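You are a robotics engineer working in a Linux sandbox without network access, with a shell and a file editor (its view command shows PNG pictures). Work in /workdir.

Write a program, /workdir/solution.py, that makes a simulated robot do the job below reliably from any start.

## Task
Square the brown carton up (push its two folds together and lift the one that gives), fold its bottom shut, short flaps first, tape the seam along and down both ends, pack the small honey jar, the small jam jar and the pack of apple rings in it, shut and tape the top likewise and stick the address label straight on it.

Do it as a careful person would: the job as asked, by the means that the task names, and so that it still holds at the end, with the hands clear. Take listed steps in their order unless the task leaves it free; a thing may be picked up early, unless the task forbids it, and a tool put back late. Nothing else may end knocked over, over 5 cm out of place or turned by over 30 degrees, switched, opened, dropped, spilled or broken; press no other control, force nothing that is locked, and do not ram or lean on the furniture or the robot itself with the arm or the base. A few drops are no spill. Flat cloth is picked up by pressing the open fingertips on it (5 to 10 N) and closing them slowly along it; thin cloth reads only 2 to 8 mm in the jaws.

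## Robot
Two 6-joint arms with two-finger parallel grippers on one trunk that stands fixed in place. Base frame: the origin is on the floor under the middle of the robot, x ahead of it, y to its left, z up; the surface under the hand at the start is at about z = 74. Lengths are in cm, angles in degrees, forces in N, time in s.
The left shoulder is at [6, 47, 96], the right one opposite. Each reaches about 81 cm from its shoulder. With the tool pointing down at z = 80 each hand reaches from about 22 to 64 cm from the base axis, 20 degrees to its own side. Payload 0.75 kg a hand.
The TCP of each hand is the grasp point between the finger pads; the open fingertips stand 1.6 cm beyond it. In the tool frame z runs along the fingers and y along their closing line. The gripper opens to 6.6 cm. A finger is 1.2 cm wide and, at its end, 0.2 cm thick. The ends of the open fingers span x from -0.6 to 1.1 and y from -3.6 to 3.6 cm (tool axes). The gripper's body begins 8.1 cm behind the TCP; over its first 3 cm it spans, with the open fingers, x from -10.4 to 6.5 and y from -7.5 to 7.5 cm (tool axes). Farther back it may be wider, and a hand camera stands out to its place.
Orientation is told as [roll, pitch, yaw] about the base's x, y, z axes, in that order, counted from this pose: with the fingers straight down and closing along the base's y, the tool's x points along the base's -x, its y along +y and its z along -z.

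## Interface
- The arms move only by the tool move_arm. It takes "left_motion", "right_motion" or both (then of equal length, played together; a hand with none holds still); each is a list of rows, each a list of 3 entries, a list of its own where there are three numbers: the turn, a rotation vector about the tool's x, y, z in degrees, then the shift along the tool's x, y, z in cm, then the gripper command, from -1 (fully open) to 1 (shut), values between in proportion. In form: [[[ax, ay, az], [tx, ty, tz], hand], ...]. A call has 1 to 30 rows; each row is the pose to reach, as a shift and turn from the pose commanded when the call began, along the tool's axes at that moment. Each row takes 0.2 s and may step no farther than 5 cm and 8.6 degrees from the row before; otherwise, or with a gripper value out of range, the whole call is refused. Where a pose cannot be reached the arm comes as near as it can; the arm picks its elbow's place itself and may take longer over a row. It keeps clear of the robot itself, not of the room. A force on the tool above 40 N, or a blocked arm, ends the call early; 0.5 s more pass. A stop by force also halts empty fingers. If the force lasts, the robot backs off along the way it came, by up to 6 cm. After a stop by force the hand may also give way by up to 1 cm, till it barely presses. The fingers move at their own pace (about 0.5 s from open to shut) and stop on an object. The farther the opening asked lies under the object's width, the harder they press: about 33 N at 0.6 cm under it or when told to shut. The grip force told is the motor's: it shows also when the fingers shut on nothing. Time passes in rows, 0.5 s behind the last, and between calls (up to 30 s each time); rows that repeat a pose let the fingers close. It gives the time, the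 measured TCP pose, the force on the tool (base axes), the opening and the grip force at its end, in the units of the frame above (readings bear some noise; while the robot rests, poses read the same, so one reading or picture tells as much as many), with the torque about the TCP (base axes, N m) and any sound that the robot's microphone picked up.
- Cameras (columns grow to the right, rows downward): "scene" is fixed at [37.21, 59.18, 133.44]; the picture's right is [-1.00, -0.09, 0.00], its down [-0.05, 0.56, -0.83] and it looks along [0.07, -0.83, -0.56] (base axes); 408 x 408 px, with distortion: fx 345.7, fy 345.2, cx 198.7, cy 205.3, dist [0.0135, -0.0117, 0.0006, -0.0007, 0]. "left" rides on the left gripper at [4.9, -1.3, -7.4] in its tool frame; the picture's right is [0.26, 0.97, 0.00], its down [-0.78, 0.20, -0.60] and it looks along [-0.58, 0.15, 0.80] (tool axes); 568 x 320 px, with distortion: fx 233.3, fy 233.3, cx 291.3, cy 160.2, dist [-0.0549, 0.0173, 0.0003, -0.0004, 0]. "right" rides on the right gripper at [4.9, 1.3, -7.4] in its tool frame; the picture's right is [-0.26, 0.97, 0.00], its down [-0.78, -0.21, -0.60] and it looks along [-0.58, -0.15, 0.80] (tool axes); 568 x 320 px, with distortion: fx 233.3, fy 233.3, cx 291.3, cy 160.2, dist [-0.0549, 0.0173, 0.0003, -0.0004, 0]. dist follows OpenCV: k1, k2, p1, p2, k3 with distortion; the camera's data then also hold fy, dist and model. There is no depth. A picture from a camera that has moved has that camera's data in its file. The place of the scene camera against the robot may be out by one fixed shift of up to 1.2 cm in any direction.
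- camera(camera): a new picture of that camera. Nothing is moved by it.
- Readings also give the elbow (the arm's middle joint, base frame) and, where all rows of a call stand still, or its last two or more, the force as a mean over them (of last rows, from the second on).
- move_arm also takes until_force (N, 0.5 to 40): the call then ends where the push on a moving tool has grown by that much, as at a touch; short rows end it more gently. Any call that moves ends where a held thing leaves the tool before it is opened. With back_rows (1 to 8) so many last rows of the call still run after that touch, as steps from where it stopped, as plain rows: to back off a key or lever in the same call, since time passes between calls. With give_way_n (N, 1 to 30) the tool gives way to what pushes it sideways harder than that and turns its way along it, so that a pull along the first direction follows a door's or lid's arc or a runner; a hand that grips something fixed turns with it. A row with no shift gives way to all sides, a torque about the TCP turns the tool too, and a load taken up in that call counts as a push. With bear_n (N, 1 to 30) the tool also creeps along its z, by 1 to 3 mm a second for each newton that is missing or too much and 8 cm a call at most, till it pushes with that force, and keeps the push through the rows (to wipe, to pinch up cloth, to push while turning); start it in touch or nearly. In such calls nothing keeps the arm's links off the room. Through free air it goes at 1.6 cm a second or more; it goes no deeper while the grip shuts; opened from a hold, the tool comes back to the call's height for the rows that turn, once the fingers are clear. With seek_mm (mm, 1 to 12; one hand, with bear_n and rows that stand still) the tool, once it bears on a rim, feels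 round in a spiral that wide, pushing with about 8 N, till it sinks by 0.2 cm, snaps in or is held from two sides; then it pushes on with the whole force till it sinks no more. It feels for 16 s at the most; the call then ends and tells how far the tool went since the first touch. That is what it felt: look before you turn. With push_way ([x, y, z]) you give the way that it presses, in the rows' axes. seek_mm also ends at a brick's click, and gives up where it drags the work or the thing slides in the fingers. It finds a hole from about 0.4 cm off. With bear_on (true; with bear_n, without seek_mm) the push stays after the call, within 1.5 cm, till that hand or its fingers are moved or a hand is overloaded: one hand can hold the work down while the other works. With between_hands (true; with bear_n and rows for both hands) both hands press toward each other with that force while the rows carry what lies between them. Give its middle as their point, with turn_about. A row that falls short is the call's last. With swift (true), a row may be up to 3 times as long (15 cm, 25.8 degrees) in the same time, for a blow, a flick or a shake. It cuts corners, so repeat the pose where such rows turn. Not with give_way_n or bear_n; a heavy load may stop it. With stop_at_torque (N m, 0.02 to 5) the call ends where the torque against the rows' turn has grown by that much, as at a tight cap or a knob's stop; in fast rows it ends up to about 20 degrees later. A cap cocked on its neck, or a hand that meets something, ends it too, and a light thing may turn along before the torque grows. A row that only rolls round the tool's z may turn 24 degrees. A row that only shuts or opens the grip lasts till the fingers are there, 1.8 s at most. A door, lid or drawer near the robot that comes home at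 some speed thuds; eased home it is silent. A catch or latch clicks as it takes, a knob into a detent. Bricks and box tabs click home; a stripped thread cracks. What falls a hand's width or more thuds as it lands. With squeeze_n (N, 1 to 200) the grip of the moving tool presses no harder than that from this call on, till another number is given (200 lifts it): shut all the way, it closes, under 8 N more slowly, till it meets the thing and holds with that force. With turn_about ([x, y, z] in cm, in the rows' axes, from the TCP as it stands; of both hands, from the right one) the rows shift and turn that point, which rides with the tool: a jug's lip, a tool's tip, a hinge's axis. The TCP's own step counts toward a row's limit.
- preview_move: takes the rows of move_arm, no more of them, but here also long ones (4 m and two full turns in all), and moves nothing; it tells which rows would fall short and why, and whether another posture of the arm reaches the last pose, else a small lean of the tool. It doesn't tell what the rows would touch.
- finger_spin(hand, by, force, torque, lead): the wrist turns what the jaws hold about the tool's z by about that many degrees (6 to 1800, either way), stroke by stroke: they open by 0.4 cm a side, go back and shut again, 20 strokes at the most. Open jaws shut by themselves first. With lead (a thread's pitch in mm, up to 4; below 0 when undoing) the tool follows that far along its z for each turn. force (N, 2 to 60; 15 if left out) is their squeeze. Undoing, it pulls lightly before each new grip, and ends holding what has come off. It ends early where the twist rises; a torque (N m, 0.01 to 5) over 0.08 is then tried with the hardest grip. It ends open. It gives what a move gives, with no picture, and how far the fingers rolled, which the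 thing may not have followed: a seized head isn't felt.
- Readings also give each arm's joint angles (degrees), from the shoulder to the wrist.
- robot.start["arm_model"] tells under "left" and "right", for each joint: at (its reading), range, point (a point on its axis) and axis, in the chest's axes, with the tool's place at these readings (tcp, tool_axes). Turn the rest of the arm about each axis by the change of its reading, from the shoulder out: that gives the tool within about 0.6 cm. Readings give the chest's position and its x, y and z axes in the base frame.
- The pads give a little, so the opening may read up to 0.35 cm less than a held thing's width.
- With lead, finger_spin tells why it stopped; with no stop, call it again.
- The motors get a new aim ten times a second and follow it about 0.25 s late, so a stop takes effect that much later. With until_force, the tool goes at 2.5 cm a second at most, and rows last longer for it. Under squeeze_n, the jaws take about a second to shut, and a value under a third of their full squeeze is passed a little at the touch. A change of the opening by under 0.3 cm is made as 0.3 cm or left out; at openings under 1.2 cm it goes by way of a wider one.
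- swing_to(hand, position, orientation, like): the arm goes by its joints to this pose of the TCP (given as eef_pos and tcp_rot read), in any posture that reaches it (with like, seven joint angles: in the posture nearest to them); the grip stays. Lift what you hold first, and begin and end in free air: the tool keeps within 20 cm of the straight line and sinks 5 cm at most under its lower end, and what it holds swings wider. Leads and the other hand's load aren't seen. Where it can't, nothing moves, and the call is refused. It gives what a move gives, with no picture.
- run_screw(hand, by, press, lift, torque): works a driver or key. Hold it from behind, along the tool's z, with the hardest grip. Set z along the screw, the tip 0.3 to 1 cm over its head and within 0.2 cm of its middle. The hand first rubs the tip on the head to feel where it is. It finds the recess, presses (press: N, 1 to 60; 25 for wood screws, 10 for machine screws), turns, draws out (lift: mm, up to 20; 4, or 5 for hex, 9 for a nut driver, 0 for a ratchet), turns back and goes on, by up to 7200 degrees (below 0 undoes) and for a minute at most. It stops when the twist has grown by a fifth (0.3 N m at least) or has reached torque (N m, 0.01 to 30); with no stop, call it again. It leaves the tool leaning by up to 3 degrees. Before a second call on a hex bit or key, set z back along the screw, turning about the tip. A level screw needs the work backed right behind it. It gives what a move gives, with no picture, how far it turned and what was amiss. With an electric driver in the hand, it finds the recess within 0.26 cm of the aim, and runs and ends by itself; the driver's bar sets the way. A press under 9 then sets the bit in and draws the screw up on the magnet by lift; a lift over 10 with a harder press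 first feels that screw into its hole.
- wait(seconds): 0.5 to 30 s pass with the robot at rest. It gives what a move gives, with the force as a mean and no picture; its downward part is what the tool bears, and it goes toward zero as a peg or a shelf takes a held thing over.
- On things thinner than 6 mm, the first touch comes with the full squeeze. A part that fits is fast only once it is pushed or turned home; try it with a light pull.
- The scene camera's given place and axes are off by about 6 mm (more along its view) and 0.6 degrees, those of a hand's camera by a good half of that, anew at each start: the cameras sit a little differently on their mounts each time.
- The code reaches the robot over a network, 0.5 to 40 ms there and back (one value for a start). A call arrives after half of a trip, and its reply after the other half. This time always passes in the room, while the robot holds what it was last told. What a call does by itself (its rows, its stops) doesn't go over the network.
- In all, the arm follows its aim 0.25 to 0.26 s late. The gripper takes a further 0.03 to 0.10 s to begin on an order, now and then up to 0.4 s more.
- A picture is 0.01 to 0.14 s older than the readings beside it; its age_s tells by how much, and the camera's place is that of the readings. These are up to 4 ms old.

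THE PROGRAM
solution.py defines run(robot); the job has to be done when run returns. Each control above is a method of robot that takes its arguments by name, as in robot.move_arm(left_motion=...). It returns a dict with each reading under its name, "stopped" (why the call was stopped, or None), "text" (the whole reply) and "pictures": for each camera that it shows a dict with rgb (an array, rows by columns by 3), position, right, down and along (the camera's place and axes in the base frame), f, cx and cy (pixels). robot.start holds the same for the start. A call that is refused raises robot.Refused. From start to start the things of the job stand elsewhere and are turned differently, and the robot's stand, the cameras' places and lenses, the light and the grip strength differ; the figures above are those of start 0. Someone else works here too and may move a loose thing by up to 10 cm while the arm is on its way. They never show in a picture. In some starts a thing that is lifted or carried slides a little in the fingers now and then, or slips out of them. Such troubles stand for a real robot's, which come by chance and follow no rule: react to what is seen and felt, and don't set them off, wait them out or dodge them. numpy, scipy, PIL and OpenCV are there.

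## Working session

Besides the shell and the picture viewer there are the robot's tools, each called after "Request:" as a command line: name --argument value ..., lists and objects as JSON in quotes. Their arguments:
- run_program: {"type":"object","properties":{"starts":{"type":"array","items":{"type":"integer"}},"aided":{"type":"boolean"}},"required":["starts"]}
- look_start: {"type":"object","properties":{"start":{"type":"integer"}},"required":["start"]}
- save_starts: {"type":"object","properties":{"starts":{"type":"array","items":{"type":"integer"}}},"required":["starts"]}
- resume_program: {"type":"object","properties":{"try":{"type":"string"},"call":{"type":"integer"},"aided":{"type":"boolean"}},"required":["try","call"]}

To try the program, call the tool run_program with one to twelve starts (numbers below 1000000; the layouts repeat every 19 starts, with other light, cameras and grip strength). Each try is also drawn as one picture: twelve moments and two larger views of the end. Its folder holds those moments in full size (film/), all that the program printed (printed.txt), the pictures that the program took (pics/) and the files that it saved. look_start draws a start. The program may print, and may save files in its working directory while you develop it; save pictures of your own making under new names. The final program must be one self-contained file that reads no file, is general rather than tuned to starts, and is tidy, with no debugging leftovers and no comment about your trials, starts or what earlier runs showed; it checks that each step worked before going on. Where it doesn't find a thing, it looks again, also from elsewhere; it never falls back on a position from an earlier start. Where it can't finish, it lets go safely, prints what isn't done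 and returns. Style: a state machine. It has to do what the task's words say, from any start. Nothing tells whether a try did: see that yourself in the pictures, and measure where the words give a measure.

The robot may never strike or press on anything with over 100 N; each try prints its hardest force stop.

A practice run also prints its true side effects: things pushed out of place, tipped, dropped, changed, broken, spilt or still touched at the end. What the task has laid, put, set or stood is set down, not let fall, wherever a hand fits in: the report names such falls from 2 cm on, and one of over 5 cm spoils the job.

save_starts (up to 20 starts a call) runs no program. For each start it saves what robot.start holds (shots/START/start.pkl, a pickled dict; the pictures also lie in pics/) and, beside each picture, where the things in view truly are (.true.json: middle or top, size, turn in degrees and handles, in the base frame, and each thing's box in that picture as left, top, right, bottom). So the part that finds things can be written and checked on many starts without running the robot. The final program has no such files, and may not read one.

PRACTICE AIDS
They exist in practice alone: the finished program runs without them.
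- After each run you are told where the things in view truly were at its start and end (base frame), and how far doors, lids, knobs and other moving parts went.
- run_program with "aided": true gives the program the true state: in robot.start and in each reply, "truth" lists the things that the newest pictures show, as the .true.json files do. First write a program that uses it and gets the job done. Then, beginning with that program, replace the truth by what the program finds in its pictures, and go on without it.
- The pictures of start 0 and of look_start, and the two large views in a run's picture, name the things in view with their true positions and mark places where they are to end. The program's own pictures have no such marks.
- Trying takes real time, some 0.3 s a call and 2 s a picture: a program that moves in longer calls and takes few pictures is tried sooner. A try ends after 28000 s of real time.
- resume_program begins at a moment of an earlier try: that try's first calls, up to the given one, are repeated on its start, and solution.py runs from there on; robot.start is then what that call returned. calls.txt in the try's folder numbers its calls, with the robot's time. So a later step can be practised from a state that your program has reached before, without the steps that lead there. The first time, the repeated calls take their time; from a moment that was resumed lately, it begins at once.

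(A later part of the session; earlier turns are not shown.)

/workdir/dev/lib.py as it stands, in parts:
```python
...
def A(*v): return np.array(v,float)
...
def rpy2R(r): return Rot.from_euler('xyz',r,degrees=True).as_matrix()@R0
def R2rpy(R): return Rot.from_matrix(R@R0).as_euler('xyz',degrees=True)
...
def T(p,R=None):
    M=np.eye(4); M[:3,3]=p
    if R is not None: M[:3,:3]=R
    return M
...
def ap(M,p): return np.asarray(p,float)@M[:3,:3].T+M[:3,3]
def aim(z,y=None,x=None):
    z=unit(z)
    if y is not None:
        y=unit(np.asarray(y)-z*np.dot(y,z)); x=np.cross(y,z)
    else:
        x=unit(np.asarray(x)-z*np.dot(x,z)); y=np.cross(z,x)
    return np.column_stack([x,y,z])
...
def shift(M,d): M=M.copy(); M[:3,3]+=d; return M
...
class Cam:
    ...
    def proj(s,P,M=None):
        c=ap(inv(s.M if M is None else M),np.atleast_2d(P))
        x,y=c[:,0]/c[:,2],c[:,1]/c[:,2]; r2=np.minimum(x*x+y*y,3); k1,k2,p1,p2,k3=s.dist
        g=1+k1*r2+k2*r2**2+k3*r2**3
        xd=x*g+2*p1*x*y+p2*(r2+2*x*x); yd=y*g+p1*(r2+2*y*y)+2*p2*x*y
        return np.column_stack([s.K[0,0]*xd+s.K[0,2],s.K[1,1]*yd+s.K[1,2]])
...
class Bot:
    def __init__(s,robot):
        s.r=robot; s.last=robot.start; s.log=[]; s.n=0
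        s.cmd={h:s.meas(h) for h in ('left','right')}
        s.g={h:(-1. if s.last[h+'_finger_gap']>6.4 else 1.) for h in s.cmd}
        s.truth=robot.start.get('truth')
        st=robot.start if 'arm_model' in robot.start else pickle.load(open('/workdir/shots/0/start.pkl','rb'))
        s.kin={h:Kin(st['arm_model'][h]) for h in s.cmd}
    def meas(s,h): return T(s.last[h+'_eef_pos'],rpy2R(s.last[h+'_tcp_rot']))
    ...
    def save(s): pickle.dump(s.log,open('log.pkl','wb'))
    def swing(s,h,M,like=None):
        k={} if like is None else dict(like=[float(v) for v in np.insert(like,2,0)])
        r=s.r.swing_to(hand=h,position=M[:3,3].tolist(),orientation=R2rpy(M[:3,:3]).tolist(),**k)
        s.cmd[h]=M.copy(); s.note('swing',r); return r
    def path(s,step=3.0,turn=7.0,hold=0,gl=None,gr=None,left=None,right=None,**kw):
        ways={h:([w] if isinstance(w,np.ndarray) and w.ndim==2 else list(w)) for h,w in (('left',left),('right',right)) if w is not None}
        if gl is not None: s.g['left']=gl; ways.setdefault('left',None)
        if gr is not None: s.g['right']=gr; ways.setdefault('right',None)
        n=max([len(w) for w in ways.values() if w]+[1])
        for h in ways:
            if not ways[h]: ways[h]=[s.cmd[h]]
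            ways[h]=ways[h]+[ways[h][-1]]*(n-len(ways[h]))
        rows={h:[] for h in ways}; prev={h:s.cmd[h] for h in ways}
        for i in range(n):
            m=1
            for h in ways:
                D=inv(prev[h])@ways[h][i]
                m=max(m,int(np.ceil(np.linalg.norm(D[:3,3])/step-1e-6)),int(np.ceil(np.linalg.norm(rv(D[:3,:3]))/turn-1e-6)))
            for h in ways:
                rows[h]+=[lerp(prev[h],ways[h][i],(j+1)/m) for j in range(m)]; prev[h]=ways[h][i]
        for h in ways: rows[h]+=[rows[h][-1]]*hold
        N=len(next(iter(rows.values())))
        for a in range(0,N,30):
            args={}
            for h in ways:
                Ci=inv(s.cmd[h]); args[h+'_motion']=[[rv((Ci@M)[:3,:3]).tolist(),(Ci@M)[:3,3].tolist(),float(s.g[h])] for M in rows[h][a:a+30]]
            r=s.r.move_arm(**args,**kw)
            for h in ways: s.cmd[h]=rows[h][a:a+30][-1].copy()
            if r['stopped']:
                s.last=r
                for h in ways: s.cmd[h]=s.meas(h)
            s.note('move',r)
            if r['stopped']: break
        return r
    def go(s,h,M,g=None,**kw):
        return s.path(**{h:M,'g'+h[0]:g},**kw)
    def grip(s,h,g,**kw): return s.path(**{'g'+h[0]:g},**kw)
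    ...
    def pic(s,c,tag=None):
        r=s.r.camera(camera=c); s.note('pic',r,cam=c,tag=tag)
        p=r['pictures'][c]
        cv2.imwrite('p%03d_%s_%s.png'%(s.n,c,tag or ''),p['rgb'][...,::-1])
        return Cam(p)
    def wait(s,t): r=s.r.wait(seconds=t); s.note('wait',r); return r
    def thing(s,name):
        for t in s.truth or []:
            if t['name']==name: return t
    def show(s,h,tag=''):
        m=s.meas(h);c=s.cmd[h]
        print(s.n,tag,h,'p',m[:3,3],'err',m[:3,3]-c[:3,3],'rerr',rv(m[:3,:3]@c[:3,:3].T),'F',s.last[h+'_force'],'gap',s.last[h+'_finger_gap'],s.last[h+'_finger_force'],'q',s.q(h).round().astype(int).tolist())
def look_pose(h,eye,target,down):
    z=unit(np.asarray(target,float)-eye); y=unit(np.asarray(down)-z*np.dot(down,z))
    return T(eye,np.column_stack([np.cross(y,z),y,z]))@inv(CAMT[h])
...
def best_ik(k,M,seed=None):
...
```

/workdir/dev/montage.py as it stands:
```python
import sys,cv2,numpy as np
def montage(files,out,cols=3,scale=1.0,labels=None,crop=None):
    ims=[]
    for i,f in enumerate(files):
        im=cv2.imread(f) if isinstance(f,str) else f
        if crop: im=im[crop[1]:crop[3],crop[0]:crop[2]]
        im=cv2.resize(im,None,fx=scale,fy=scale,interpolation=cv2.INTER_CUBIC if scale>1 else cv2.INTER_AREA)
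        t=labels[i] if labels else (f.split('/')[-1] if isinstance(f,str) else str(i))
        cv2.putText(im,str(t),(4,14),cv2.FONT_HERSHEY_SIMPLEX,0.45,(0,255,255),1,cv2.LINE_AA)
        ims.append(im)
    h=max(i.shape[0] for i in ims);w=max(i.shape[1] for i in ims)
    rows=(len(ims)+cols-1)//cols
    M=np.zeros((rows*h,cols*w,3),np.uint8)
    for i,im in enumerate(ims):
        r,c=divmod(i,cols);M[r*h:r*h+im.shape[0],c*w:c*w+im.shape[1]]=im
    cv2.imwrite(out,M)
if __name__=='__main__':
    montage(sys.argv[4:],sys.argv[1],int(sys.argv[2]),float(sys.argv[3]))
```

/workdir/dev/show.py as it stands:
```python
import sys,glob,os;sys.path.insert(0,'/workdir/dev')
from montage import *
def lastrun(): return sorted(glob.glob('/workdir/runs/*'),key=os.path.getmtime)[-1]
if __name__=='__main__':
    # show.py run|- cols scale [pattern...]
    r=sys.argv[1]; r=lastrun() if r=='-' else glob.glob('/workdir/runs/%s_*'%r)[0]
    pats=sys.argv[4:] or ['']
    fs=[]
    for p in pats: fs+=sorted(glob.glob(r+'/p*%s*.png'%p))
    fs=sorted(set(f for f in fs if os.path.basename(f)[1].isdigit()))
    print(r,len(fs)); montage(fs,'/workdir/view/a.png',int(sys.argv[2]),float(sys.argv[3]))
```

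Request:
run_program --starts '[0]' --aided true

```text
start 0: the program ran to its end; ended at 29 s after 29 calls; force stops 0; side effects: none; picture: runs/006_start0/film.png
truly, at the start (base frame, cm): brown carton middle [49.7, -12.4, 74.2], turned -120.0 degrees; small honey jar middle [46.4, 12.6, 78.2], turned -84.0 degrees; brown carton inside top [46.1, -10.3, 81.3], turned -120.0 degrees; small jam jar middle [39.1, 11.8, 78.2], turned -84.0 degrees; pack of apple rings middle [31.8, 11.1, 78.3], turned -84.0 degrees; address label middle [58.0, 11.1, 81.5], turned -87.0 degrees; brown carton back bottom flap middle [35.5, -20.3, 75.1], turned to 0.0 degrees (shut 90.0, open 0.0); brown carton front bottom flap middle [42.5, -8.2, 74.2], turned to 0.0 degrees (shut 90.0, open 0.0); brown carton back wall middle [42.8, -24.5, 75.1], turned to 178.0 degrees (shut 90.0, open 0.0); brown carton left bottom flap middle [44.3, -5.8, 74.8], turned to 0.0 degrees (shut 90.0, open 0.0); farm goods board middle [39.1, 11.8, 74.4], turned -84.0 degrees; brown carton left wall middle [51.2, -9.8, 74.8], turned to 2.0 degrees (shut 90.0, open 0.0); brown carton back top flap middle [50.0, -28.7, 75.1], turned to 0.0 degrees (shut 90.0, open 0.0); brown carton front top flap middle [57.0, -16.6, 74.2], turned to 0.0 degrees (shut 90.0, open 0.0); brown carton left top flap middle [58.2, -13.8, 74.8], turned to 0.0 degrees (shut 90.0, open 0.0)
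truly, at the end (base frame, cm): brown carton middle [49.7, -12.4, 74.2], turned -120.0 degrees; small honey jar middle [46.4, 12.6, 78.2], turned -84.0 degrees; brown carton inside top [46.1, -10.3, 81.3], turned -120.0 degrees; small jam jar middle [39.1, 11.8, 78.2], turned -84.0 degrees; pack of apple rings middle [31.8, 11.1, 78.3], turned -84.0 degrees; address label middle [58.0, 11.1, 81.5], turned -87.0 degrees; red tape gun middle [43.8, -48.0, 76.9], turned 5.0 degrees; brown carton back top flap middle [50.0, -28.7, 75.1], turned to 0.0 degrees (shut 90.0, open 0.0); farm goods board middle [39.1, 11.8, 74.4], turned -84.0 degrees; kitchen scale middle [72.0, -90.0, 90.9], turned 90.0 degrees; brown carton back wall middle [42.8, -24.5, 75.1], turned to 178.0 degrees (shut 90.0, open 0.0); brown carton left bottom flap middle [44.3, -5.8, 74.8], turned to 0.0 degrees (shut 90.0, open 0.0); apple middle [23.7, -88.3, 73.3], turned -43.0 degrees; brown carton front bottom flap middle [42.5, -8.2, 74.2], turned to 0.0 degrees (shut 90.0, open 0.0); Boskoop tray of the fruit rack middle [32.8, -96.5, 70.8], slid to 0.0 (shut 0.0, open 24.0); brown carton front top flap middle [57.0, -16.6, 74.2], turned to 0.0 degrees (shut 90.0, open 0.0)
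truly, parts that move: brown carton back bottom flap turns from 90 (shut) to 0 (open) degrees: 0 at the start, 0 to 0 on the way, 0 at the end; brown carton front bottom flap turns from 90 (shut) to 0 (open) degrees: 0 at the start, 0 to 0 on the way, 0 at the end; brown carton back wall turns from 90 (shut) to 0 (open) degrees: 178 at the start, 178 to 178 on the way, 178 at the end; brown carton left bottom flap turns from 90 (shut) to 0 (open) degrees: 0 at the start, 0 to 0 on the way, 0 at the end; brown carton left wall turns from 90 (shut) to 0 (open) degrees: 2 at the start, 2 to 2 on the way, 2 at the end; brown carton back top flap turns from 90 (shut) to 0 (open) degrees: 0 at the start, 0 to 0 on the way, 0 at the end; brown carton front top flap turns from 90 (shut) to 0 (open) degrees: 0 at the start, 0 to 0 on the way, 0 at the end; brown carton left top flap turns from 90 (shut) to 0 (open) degrees: 0 at the start, 0 to 0 on the way, 0 at the end
4  right p [ 54.09 -48.08  84.55] err [0.09 0.42 0.55] rerr [ 0.82 -0.4  -0.38] F [2.7, -1.1, 2.4] gap 0.0 25.6 q [-1, 52, 52, 0, 101, -1]
8  right p [ 58.42 -42.83  81.24] err [0.42 0.17 0.24] rerr [ 1.1 -0.5 -0.1] F [2.9, 0.5, 3.0] gap 0.0 26.0 q [4, 44, 71, 1, 65, 94]
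12  right p [ 58.24 -43.67  78.47] err [0.24 0.33 0.47] rerr [ 1.   -0.28  0.  ] F [2.5, -0.2, 3.7] gap 0.0 25.8 q [11, 49, 69, -20, 67, 109]
16  right p [ 60.12 -43.65  80.51] err [0.12 0.35 0.51] rerr [ 1.06 -0.35  0.26] F [2.4, 0.3, 1.8] gap 0.0 25.1 q [4, 51, 58, -2, 74, 140]
   !! 19 move None ['right hand out of reach, approached as far as the arm can: row 7 (row 7: joint 6 at its end (1 is at the shoulder); short by 0.3 cm and 5.0 degrees)']
20  right p [ 59.91 -47.19  80.58] err [1.91 7.81 0.58] rerr [-1.21 -5.01 93.02] F [3.7, 0.2, 2.0] gap 0.0 25.8 q [-1, 53, 55, 2, 79, 175]
   !! 23 move None ['right hand out of reach, approached as far as the arm can: row 6 (row 6: joint 2 at its end (1 is at the shoulder); short by 1.9 cm and 0.0 degrees)']
24  right p [ 62.5  -61.02  79.11] err [20.5  -4.02  0.11] rerr [-1.51 -5.49 93.21] F [3.8, -0.8, 1.7] gap 0.0 26.0 q [-14, 71, 21, 1, 94, 162]
   !! 27 move None ['right hand out of reach, approached as far as the arm can: row 3 (row 3: joint 6 at its end (1 is at the shoulder); short by 0.6 cm and 7.0 degrees)']
28  right p [ 60.37 -61.24  79.51] err [ 19.37 -18.24  -2.49] rerr [  -3.45    6.43 -120.68] F [-3.0, -0.1, 1.9] gap 0.0 26.2 q [-15, 60, 43, 2, 83, 175]
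```

```bash
cd /workdir; python3 - <<'E'
import sys,glob;sys.path.insert(0,'dev')
from show import *
fs=sorted(glob.glob(lastrun()+'/p0*.png'))[:6]
montage([cv2.rotate(cv2.imread(f)[:170,110:460],cv2.ROTATE_180) for f in fs],'view/a.png',2,2.2)
E
```

```text
(no output)
```

View /workdir/view/a.png

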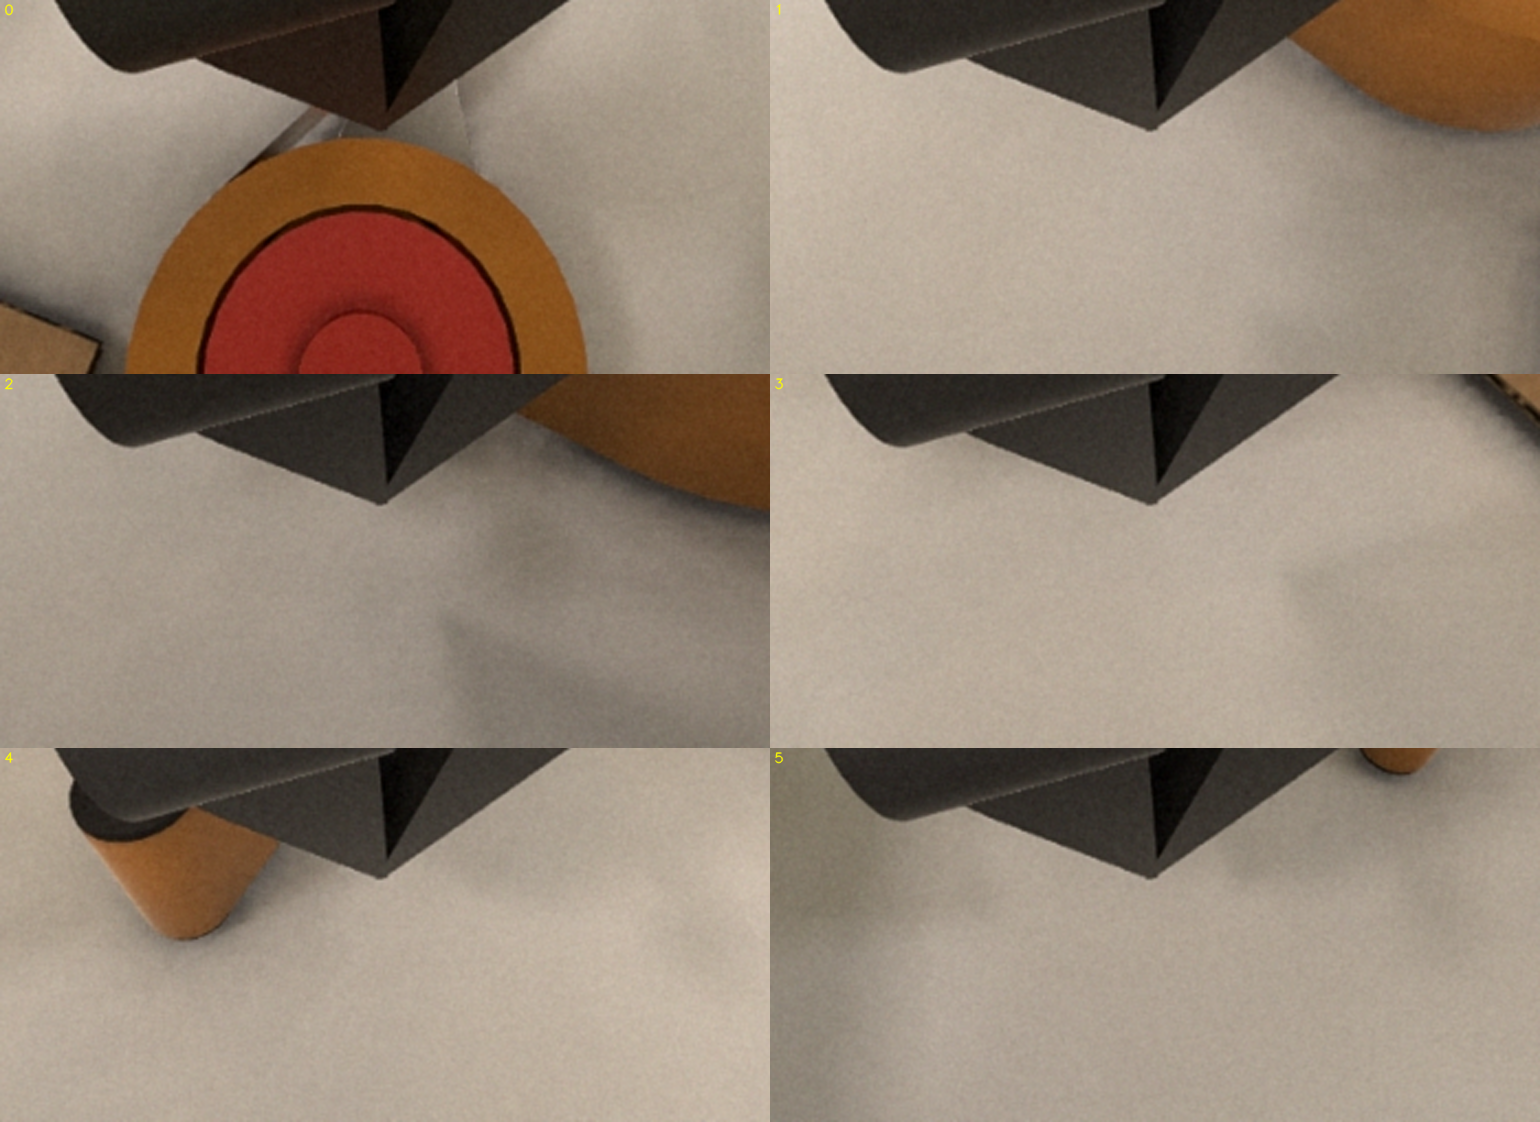

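```bash
cd /workdir; python3 - <<'E'
s=open('dev/lib.py').read()
s=s.replace("""            if r['stopped']:
                s.last=r
                for h in ways: s.cmd[h]=s.meas(h)
""","""            s.last=r
            for h in ways:
                if r['stopped'] or (h+' hand out of reach') in r['text']: s.cmd[h]=s.meas(h)
""")
open('dev/lib.py','w').write(s)
E
cat > solution.py <<'E'
import sys; sys.path.insert(0,'/workdir/dev')
from lib import *
def run(robot):
    b=Bot(robot)
    try: main(b)
    finally: b.save()
def main(b):
    b.go('right',T([45,-47,92],rpy2R([0,20,0])))
    for p,r in [([56,-48.5,83],[7,26,16]),([57,-46,81],[0,0,-75]),([57,-44,78.6],[-8,-27,-73]),([59.7,-46.3,80.3],[-2,-8,-120]),([50,-49,86],[0,0,0]),([57,-53,80.3],[0,-10,100]),([42,-53,80],[0,-10,100]),([41,-48,86],[0,0,0]),([40,-46,83],[0,0,-70])]:
        M=T(p,rpy2R(r))
        if not best_ik(b.kin['right'],shift(M,A(0,0,6))): print('no',p); continue
        b.go('right',[shift(b.cmd['right'],A(0,0,6)),shift(M,A(0,0,6)),M]); b.pic('right','gun')
E
```

```text
(no output)
```

Request:
run_program --starts '[0]' --aided true

```text
start 0: the program ran to its end; ended at 35 s after 19 calls; force stops 0; side effects: none; picture: runs/007_start0/film.png
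truly, at the start (base frame, cm): brown carton middle [49.7, -12.4, 74.2], turned -120.0 degrees; small honey jar middle [46.4, 12.6, 78.2], turned -84.0 degrees; brown carton inside top [46.1, -10.3, 81.3], turned -120.0 degrees; small jam jar middle [39.1, 11.8, 78.2], turned -84.0 degrees; pack of apple rings middle [31.8, 11.1, 78.3], turned -84.0 degrees; address label middle [58.0, 11.1, 81.5], turned -87.0 degrees; brown carton back bottom flap middle [35.5, -20.3, 75.1], turned to 0.0 degrees (shut 90.0, open 0.0); brown carton front bottom flap middle [42.5, -8.2, 74.2], turned to 0.0 degrees (shut 90.0, open 0.0); brown carton back wall middle [42.8, -24.5, 75.1], turned to 178.0 degrees (shut 90.0, open 0.0); brown carton left bottom flap middle [44.3, -5.8, 74.8], turned to 0.0 degrees (shut 90.0, open 0.0); farm goods board middle [39.1, 11.8, 74.4], turned -84.0 degrees; brown carton left wall middle [51.2, -9.8, 74.8], turned to 2.0 degrees (shut 90.0, open 0.0); brown carton back top flap middle [50.0, -28.7, 75.1], turned to 0.0 degrees (shut 90.0, open 0.0); brown carton front top flap middle [57.0, -16.6, 74.2], turned to 0.0 degrees (shut 90.0, open 0.0); brown carton left top flap middle [58.2, -13.8, 74.8], turned to 0.0 degrees (shut 90.0, open 0.0)
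truly, at the end (base frame, cm): brown carton middle [49.7, -12.4, 74.2], turned -120.0 degrees; small honey jar middle [46.4, 12.6, 78.2], turned -84.0 degrees; brown carton inside top [46.1, -10.3, 81.3], turned -120.0 degrees; small jam jar middle [39.1, 11.8, 78.2], turned -84.0 degrees; pack of apple rings middle [31.8, 11.1, 78.3], turned -84.0 degrees; address label middle [58.0, 11.1, 81.5], turned -87.0 degrees; red tape gun middle [43.5, -48.1, 76.9], turned 5.0 degrees; brown carton back top flap middle [50.0, -28.7, 75.1], turned to 0.0 degrees (shut 90.0, open 0.0); brown carton back wall middle [42.8, -24.5, 75.1], turned to 178.0 degrees (shut 90.0, open 0.0); brown carton back bottom flap middle [35.5, -20.3, 75.1], turned to 0.0 degrees (shut 90.0, open 0.0); brown carton front top flap middle [57.0, -16.6, 74.2], turned to 0.0 degrees (shut 90.0, open 0.0); farm goods board middle [39.1, 11.8, 74.4], turned -84.0 degrees; brown carton left top flap middle [58.2, -13.8, 74.8], turned to 0.0 degrees (shut 90.0, open 0.0); brown carton left wall middle [51.2, -9.8, 74.8], turned to 2.0 degrees (shut 90.0, open 0.0); brown carton front bottom flap middle [42.5, -8.2, 74.2], turned to 0.0 degrees (shut 90.0, open 0.0); brown carton left bottom flap middle [44.3, -5.8, 74.8], turned to 0.0 degrees (shut 90.0, open 0.0)
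truly, parts that move: brown carton back bottom flap turns from 90 (shut) to 0 (open) degrees: 0 at the start, 0 to 0 on the way, 0 at the end; brown carton front bottom flap turns from 90 (shut) to 0 (open) degrees: 0 at the start, 0 to 0 on the way, 0 at the end; brown carton back wall turns from 90 (shut) to 0 (open) degrees: 178 at the start, 178 to 178 on the way, 178 at the end; brown carton left bottom flap turns from 90 (shut) to 0 (open) degrees: 0 at the start, 0 to 0 on the way, 0 at the end; brown carton left wall turns from 90 (shut) to 0 (open) degrees: 2 at the start, 2 to 2 on the way, 2 at the end; brown carton back top flap turns from 90 (shut) to 0 (open) degrees: 0 at the start, 0 to 0 on the way, 0 at the end; brown carton front top flap turns from 90 (shut) to 0 (open) degrees: 0 at the start, 0 to 0 on the way, 0 at the end; brown carton left top flap turns from 90 (shut) to 0 (open) degrees: 0 at the start, 0 to 0 on the way, 0 at the end
```

```bash
cd /workdir; python3 - <<'E'
import sys,glob;sys.path.insert(0,'dev')
from show import *
fs=sorted(glob.glob(lastrun()+'/p0*.png'))
montage([cv2.rotate(cv2.imread(f)[20:280,170:430],cv2.ROTATE_180) for f in fs],'view/a.png',3,1.8)
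E
```

```text
(no output)
```

View /workdir/view/a.png

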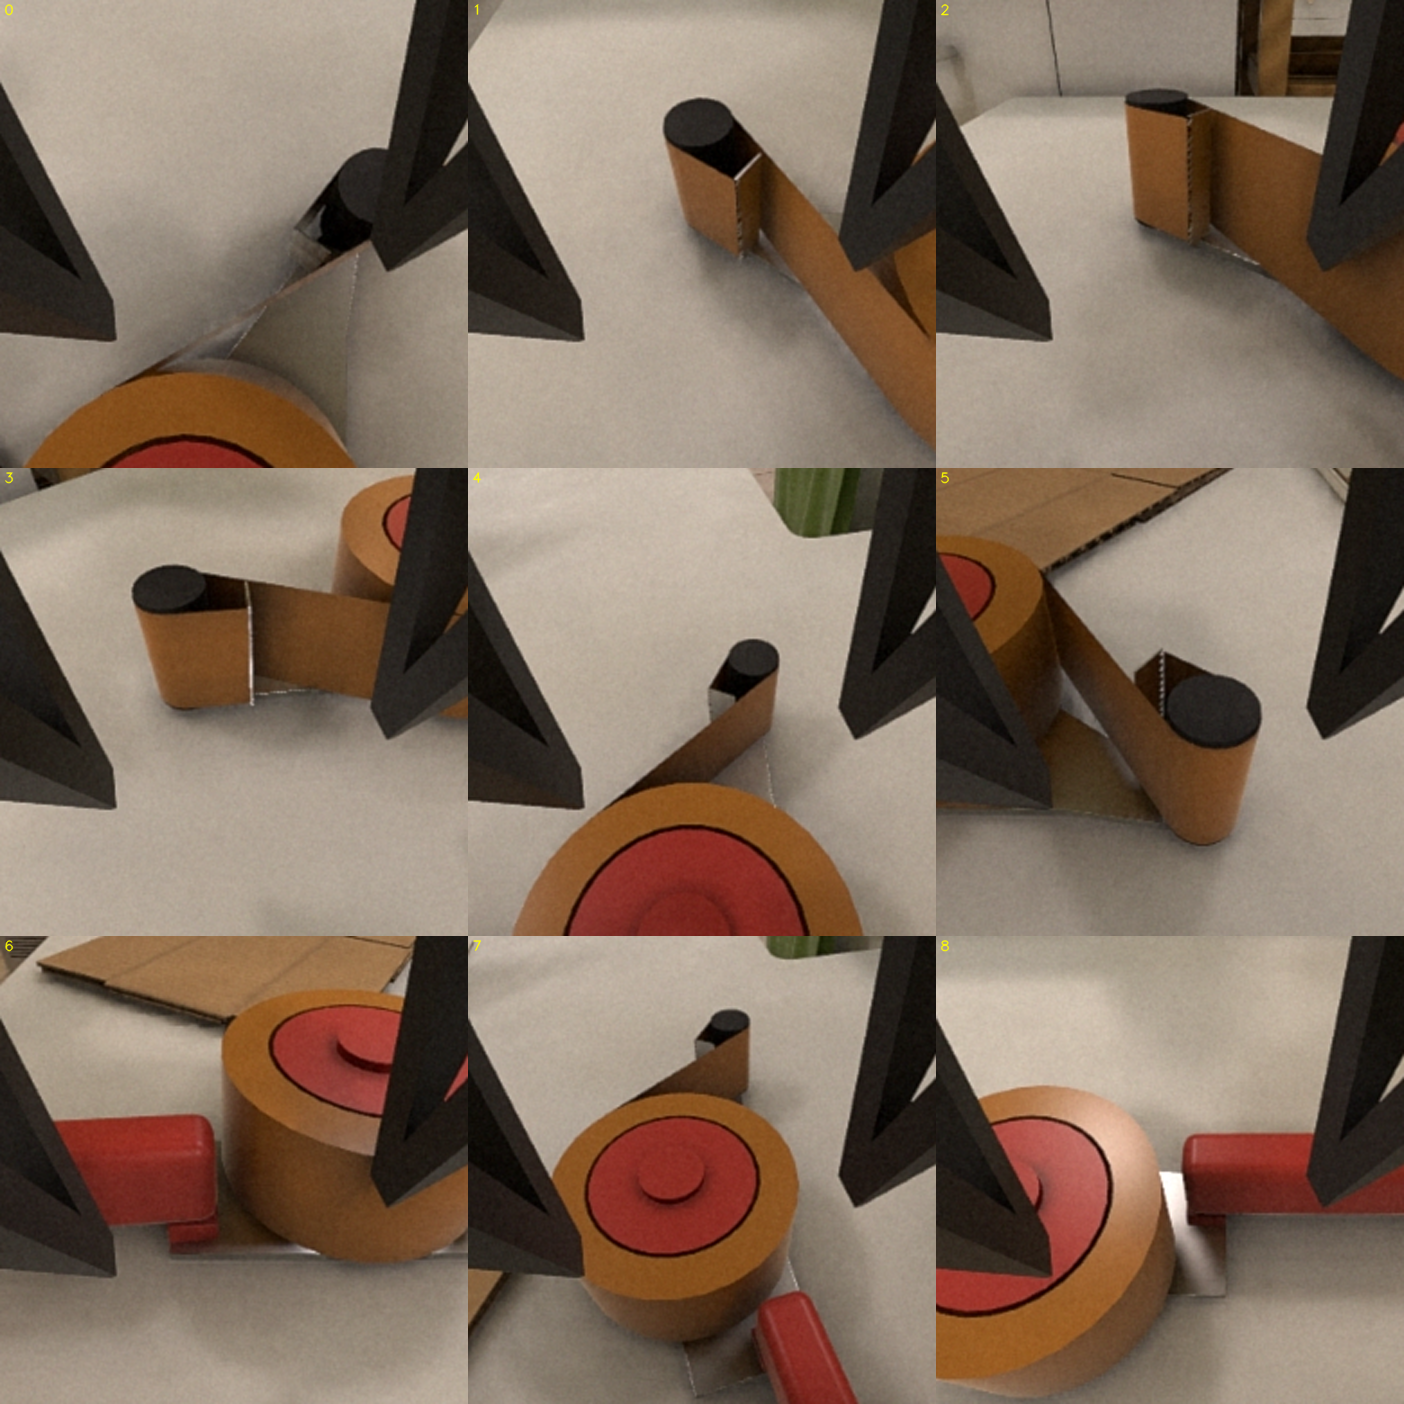

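```bash
cd /workdir
python3 - <<'E'
import json,numpy as np
acc={}
for i in range(19):
    seen={}
    for c in ['scene','right','left']:
        for t in json.load(open(f'shots/{i}/pics/000_{c}.true.json'))['things']: seen[t['name']]=t
    ins=seen['brown carton inside']
    if 'brown carton' not in seen: continue
    c=seen['brown carton']
    a=seen['brown carton back bottom flap']['axis']; y=np.radians(c['yaw'])
    u=np.array([np.cos(y),np.sin(y),0]); v=np.array([-u[1],u[0],0]); R=np.array([u,v,[0,0,1]]); o=np.array(c['centre']); o[2]=74
    for n,t in seen.items():
        if 'carton' in n:
            for k in('centre','pivot','top'):
                if k in t: acc.setdefault((n,k),[]).append(R@(np.array(t[k])-o))
            if 'axis' in t: acc.setdefault((n,'axis'),[]).append(R@np.array(t['axis']))
    g=seen.get('red tape gun')
    if g:
        y=np.radians(g['yaw']); d=np.array(g['handles'][0])-g['centre']; print('gun',i,g['centre'],g['yaw'],round(d[0]*np.cos(y)+d[1]*np.sin(y),2),round(-d[0]*np.sin(y)+d[1]*np.cos(y),2))
for k in sorted(acc): print(k[0][13:],k[1],np.mean(acc[k],0).round(2),len(acc[k]))
E
```

```text
gun 4 [42.4, -37.7, 76.9] 19.0 -9.38 -1.74
gun 5 [50.6, -53.7, 76.9] 2.0 -9.36 -1.67
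gun 6 [43.6, -43.8, 76.9] 6.0 -9.33 -1.73
gun 8 [51.8, -45.4, 76.9] 0.0 -9.4 -1.8
gun 9 [45.7, -53.5, 76.9] -5.0 -9.39 -1.62
 centre [0.  0.  0.2] 14
back bottom flap axis [1. 0. 0.] 14
back bottom flap centre [13.99 -8.37  1.1 ] 14
back bottom flap pivot [13.99 -4.8   1.1 ] 14
back top flap axis [-1. -0.  0.] 9
back top flap centre [13.98  8.4   1.1 ] 9
back top flap pivot [14.    4.82  1.1 ] 9
back wall axis [ 0. -1.  0.] 14
back wall centre [1.399e+01 1.000e-02 1.100e+00] 14
back wall pivot [2.4e+01 1.0e-02 9.0e-01] 14
front bottom flap axis [-1. -0.  0.] 14
front bottom flap centre [ 0.   -8.37  0.2 ] 14
front bottom flap pivot [ 0.01 -4.81  0.2 ] 14
front top flap axis [1. 0. 0.] 12
front top flap centre [-0.01  8.38  0.2 ] 12
front top flap pivot [-0.01  4.81  0.2 ] 12
inside top [ 0.01 -4.2   7.3 ] 14
left bottom flap axis [1.   0.   0.03] 14
left bottom flap centre [-3.   -7.99  0.8 ] 14
left bottom flap pivot [-3.01 -4.43  0.8 ] 14
left top flap axis [-1.   -0.   -0.03] 14
left top flap centre [-3.02  8.    0.8 ] 14
left top flap pivot [-3.02  4.43  0.8 ] 14
left wall axis [ 0. -1.  0.] 14
left wall centre [-3.01  0.    0.8 ] 14
left wall pivot [3.99 0.01 0.9 ] 14
right bottom flap axis [-1.    0.   -0.03] 6
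right bottom flap centre [17.   -8.02  0.4 ] 6
right bottom flap pivot [17.02 -4.44  0.4 ] 6
right wall axis [-0. -1.  0.] 5
right wall centre [17.01 -0.04  0.4 ] 5
right wall pivot [ 9.98 -0.03  0.3 ] 5
```

```bash
cd /workdir; cat > solution.py <<'E'
import sys; sys.path.insert(0,'/workdir/dev')
from lib import *
def run(robot):
    b=Bot(robot)
    try: main(b)
    finally: b.save()
def main(b):
    b.go('right',T([45,-14,92],rpy2R([0,0,0])),g=1)
    M=look_pose('left',A(45,14,98),A(45,-14,98),Z)
    print(M[:3,3],R2rpy(M[:3,:3]))
    b.swing('left',M); b.show('left'); b.pic('left','a')
    b.go('right',T([45,-14,92],rpy2R([0,0,90])));b.pic('left','b')
    b.grip('right',-1); b.pic('left','c')
    b.go('right',T([45,-14,92],rpy2R([0,0,-90])));b.pic('left','d')
E
```

```text
(no output)
```

Request:
run_program --starts '[18]' --aided true

```text
start 18: the program ran to its end; ended at 14 s after 9 calls; force stops 0; side effects: none; picture: runs/008_start18/film.png
truly, at the start (base frame, cm): brown carton middle [45.4, -8.2, 74.2], turned -89.0 degrees; small honey jar middle [47.6, 20.8, 78.2], turned -74.0 degrees; brown carton inside top [41.2, -8.2, 81.3], turned -89.0 degrees; small jam jar middle [40.6, 18.8, 78.2], turned -74.0 degrees; pack of apple rings middle [33.5, 16.8, 78.3], turned -74.0 degrees; address label middle [57.8, 16.5, 81.5], turned -90.0 degrees; brown carton left bottom flap middle [37.3, -5.2, 74.8], turned to 0.0 degrees (shut 90.0, open 0.0); brown carton front bottom flap middle [37.0, -8.3, 74.2], turned to 0.0 degrees (shut 90.0, open 0.0); brown carton back bottom flap middle [37.1, -22.2, 75.1], turned to 0.0 degrees (shut 90.0, open 0.0); brown carton left wall middle [45.3, -5.2, 74.8], turned to 2.0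 degrees (shut 90.0, open 0.0); brown carton right bottom flap middle [37.5, -25.3, 74.4], turned to -0.0 degrees (shut 90.0, open 0.0); brown carton back wall middle [45.5, -22.2, 75.1], turned to 178.0 degrees (shut 90.0, open 0.0); farm goods board middle [40.6, 18.8, 74.4], turned -74.0 degrees; brown carton right wall middle [45.5, -25.2, 74.4], turned to 2.0 degrees (shut 90.0, open 0.0); brown carton left top flap middle [53.3, -5.1, 74.8], turned to 0.0 degrees (shut 90.0, open 0.0); brown carton front top flap middle [53.8, -8.1, 74.2], turned to 0.0 degrees (shut 90.0, open 0.0)
truly, at the end (base frame, cm): brown carton inside top [41.2, -8.2, 81.3], turned -89.0 degrees; small jam jar middle [40.6, 18.8, 78.2], turned -74.0 degrees; pack of apple rings middle [33.5, 16.8, 78.3], turned -74.0 degrees; address label middle [57.8, 16.5, 81.5], turned -90.0 degrees; brown carton back wall middle [45.5, -22.2, 75.1], turned to 178.0 degrees (shut 90.0, open 0.0); brown carton left wall middle [45.3, -5.2, 74.8], turned to 2.0 degrees (shut 90.0, open 0.0); brown carton back bottom flap middle [37.1, -22.2, 75.1], turned to 0.0 degrees (shut 90.0, open 0.0); brown carton front bottom flap middle [37.0, -8.3, 74.2], turned to 0.0 degrees (shut 90.0, open 0.0); brown carton back top flap middle [53.9, -22.1, 75.1], turned to 0.0 degrees (shut 90.0, open 0.0); brown carton front top flap middle [53.8, -8.1, 74.2], turned to 0.0 degrees (shut 90.0, open 0.0); brown carton right wall middle [45.5, -25.2, 74.4], turned to 2.0 degrees (shut 90.0, open 0.0); brown carton left bottom flap middle [37.3, -5.2, 74.8], turned to 0.0 degrees (shut 90.0, open 0.0); brown carton left top flap middle [53.3, -5.1, 74.8], turned to 0.0 degrees (shut 90.0, open 0.0); brown carton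 right bottom flap middle [37.5, -25.3, 74.4], turned to -0.0 degrees (shut 90.0, open 0.0); brown carton right top flap middle [53.5, -25.1, 74.4], turned to -0.0 degrees (shut 90.0, open 0.0); farm goods board middle [40.6, 18.8, 74.4], turned -74.0 degrees
truly, parts that move: brown carton left bottom flap turns from 90 (shut) to 0 (open) degrees: 0 at the start, 0 to 0 on the way, 0 at the end; brown carton front bottom flap turns from 90 (shut) to 0 (open) degrees: 0 at the start, 0 to 0 on the way, 0 at the end; brown carton back bottom flap turns from 90 (shut) to 0 (open) degrees: 0 at the start, 0 to 0 on the way, 0 at the end; brown carton left wall turns from 90 (shut) to 0 (open) degrees: 2 at the start, 2 to 2 on the way, 2 at the end; brown carton right bottom flap turns from 90 (shut) to 0 (open) degrees: -0 at the start, -0 to -0 on the way, -0 at the end; brown carton back wall turns from 90 (shut) to 0 (open) degrees: 178 at the start, 178 to 178 on the way, 178 at the end; brown carton right wall turns from 90 (shut) to 0 (open) degrees: 2 at the start, 2 to 2 on the way, 2 at the end; brown carton left top flap turns from 90 (shut) to 0 (open) degrees: 0 at the start, 0 to 0 on the way, 0 at the end
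[45.01  5.04 97.64] [  18.97  -50.77 -113.86]
2  left p [44.65  5.16 96.92] err [-0.36  0.12 -0.72] rerr [ 0.69  0.92 -0.61] F [-4.2, 3.3, 0.1] gap 6.6 0.1 q [34, 27, 84, 58, 52, -103]
```

```bash
cd /workdir; python3 - <<'E'
import sys,glob;sys.path.insert(0,'dev')
from show import *
from lib import *
log=pickle.load(open(lastrun()+'/log.pkl','rb'))
ims=[]
for e in log:
    if e['kind']!='pic': continue
    c=Cam(e['reply']['pictures']['left']); l=e['last']; p=np.array(l['right_eef_pos'])
    s=20; xs,zs=np.meshgrid(np.arange(-12*s,12*s)/s,np.arange(-16*s,5*s)/s)
    P=np.stack([p[0]+xs,np.full_like(xs,p[1]),p[2]-zs],-1).reshape(-1,3)
    uv=c.proj(P).reshape(*xs.shape,2).astype(np.float32)
    im=cv2.remap(c.rgb[...,::-1],uv[...,0],uv[...,1],cv2.INTER_CUBIC)
    im=(255*(im/255.)**0.6).astype(np.uint8)
    for k in range(-12,13,2):
        for j in range(-16,5,2): cv2.circle(im,((k+12)*s,(j+16)*s),1 if k or j else 3,(0,0,255),-1)
    ims.append(im)
montage(ims,'view/a.png',2,1.2)
E
```

```text
(no output)
```

View /workdir/view/a.png

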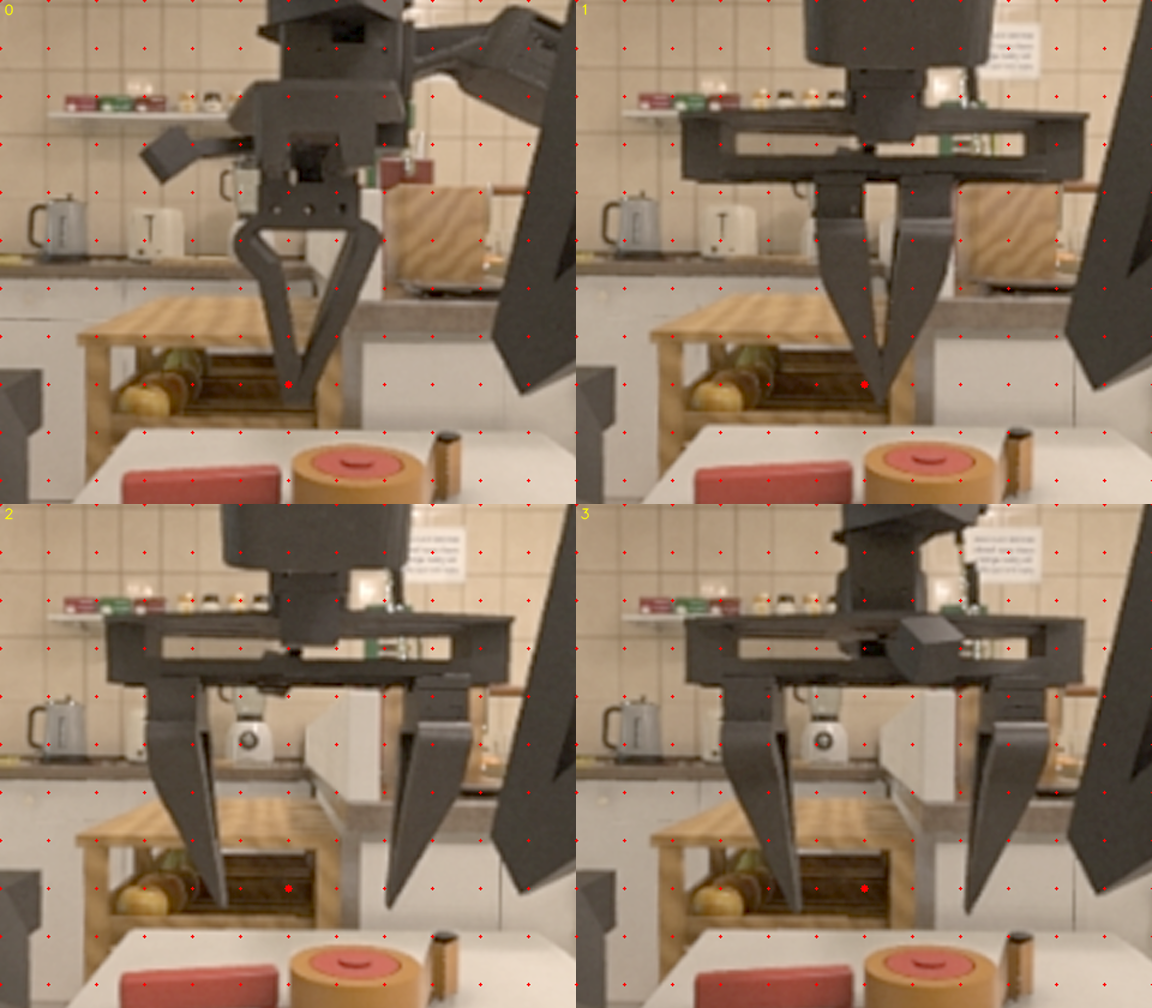

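```bash
cd /workdir
cat >> dev/lib.py <<'E'
def cstate(b,tag='',pr=True):
    tr={t['name'][13:]:t for t in b.truth if t['name'].startswith('brown carton')}
    s=' '.join('%s%s=%.0f'%(n.split()[0][0].upper(),n.split()[1][0],t['now']) for n,t in sorted(tr.items(),key=lambda x:x[0].split()[1:]+x[0].split()[:1]) if 'now' in t)
    c=tr.get('')
    if pr: print(b.n,tag,'t=%.0f'%b.last['clock'],s,(c['centre'],c['yaw'],c['tilt']) if c else '',tr['inside']['top'] if 'inside' in tr else '')
    return tr
def flat_frame(b):
    t=b.thing('brown carton inside'); y=np.radians(t['yaw'])
    u=A(np.cos(y),np.sin(y),0); v=np.cross(Z,u); o=np.array(t['top'])+4.2*v; o[2]=74
    return T(o,np.column_stack([u,v,Z]))
def tip(p,R,d=1.4): return T(np.asarray(p)-R[:,2]*d,R)
E
cat > solution.py <<'E'
import sys; sys.path.insert(0,'/workdir/dev')
from lib import *
def run(robot):
    b=Bot(robot)
    try: main(b)
    finally: b.save()
def main(b):
    C=flat_frame(b); u,v=C[:3,0],C[:3,1]
    def RL(a): return aim(-Z*np.cos(np.radians(a))+u*np.sin(np.radians(a)),x=-u)
    def RR(a): return aim(-Z*np.cos(np.radians(a))-u*np.sin(np.radians(a)),x=u)
    L=lambda x,z,a: tip(ap(C,[x,0,z]),RL(a)); R=lambda x,z,a: tip(ap(C,[x,0,z]),RR(a))
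    b.path(left=[L(-12,15,5),L(-12,3,5)],right=[R(26,15,15),R(26,3,15)]); b.show('left'); b.show('right')
    for h,M in(('left',L(-12,-2,5)),('right',R(26,-2,15))):
        b.go(h,M,until_force=6,step=0.5); b.show(h,'table')
    zl=b.meas('left')[2,3]-L(0,0,5)[2,3]; zr=b.meas('right')[2,3]-R(0,0,15)[2,3]; print(zl,zr)
    b.path(left=L(-12,zl+.1,5),right=R(26,zr+.1,15)); b.show('left'); b.show('right')
    b.pic('left');b.pic('right')
    b.path(left=L(-10,zl+.1,5),right=R(24,zr+.1,15),step=.5); b.show('left'); b.show('right'); cstate(b)
    for th in (10,20,35,50,65,80,90):
        c,s_=np.cos(np.radians(th)),np.sin(np.radians(th))
        a=np.interp(th,[0,30,90],[5,10,47])
        b.path(left=L(-10+14*(1-c),zl+.1,a),right=R(24,zr+.1+14*s_-np.interp(th,[0,20],[0,1]),15),step=.7,turn=3); b.show('left'); b.show('right'); cstate(b,th)
        if th in(20,65,90): b.pic('scene')
    b.wait(3)
    b.path(right=R(32,15,15)); cstate(b,'rel'); b.pic('scene')
    b.wait(10); cstate(b,'10s')
E
```

```text
(no output)
```

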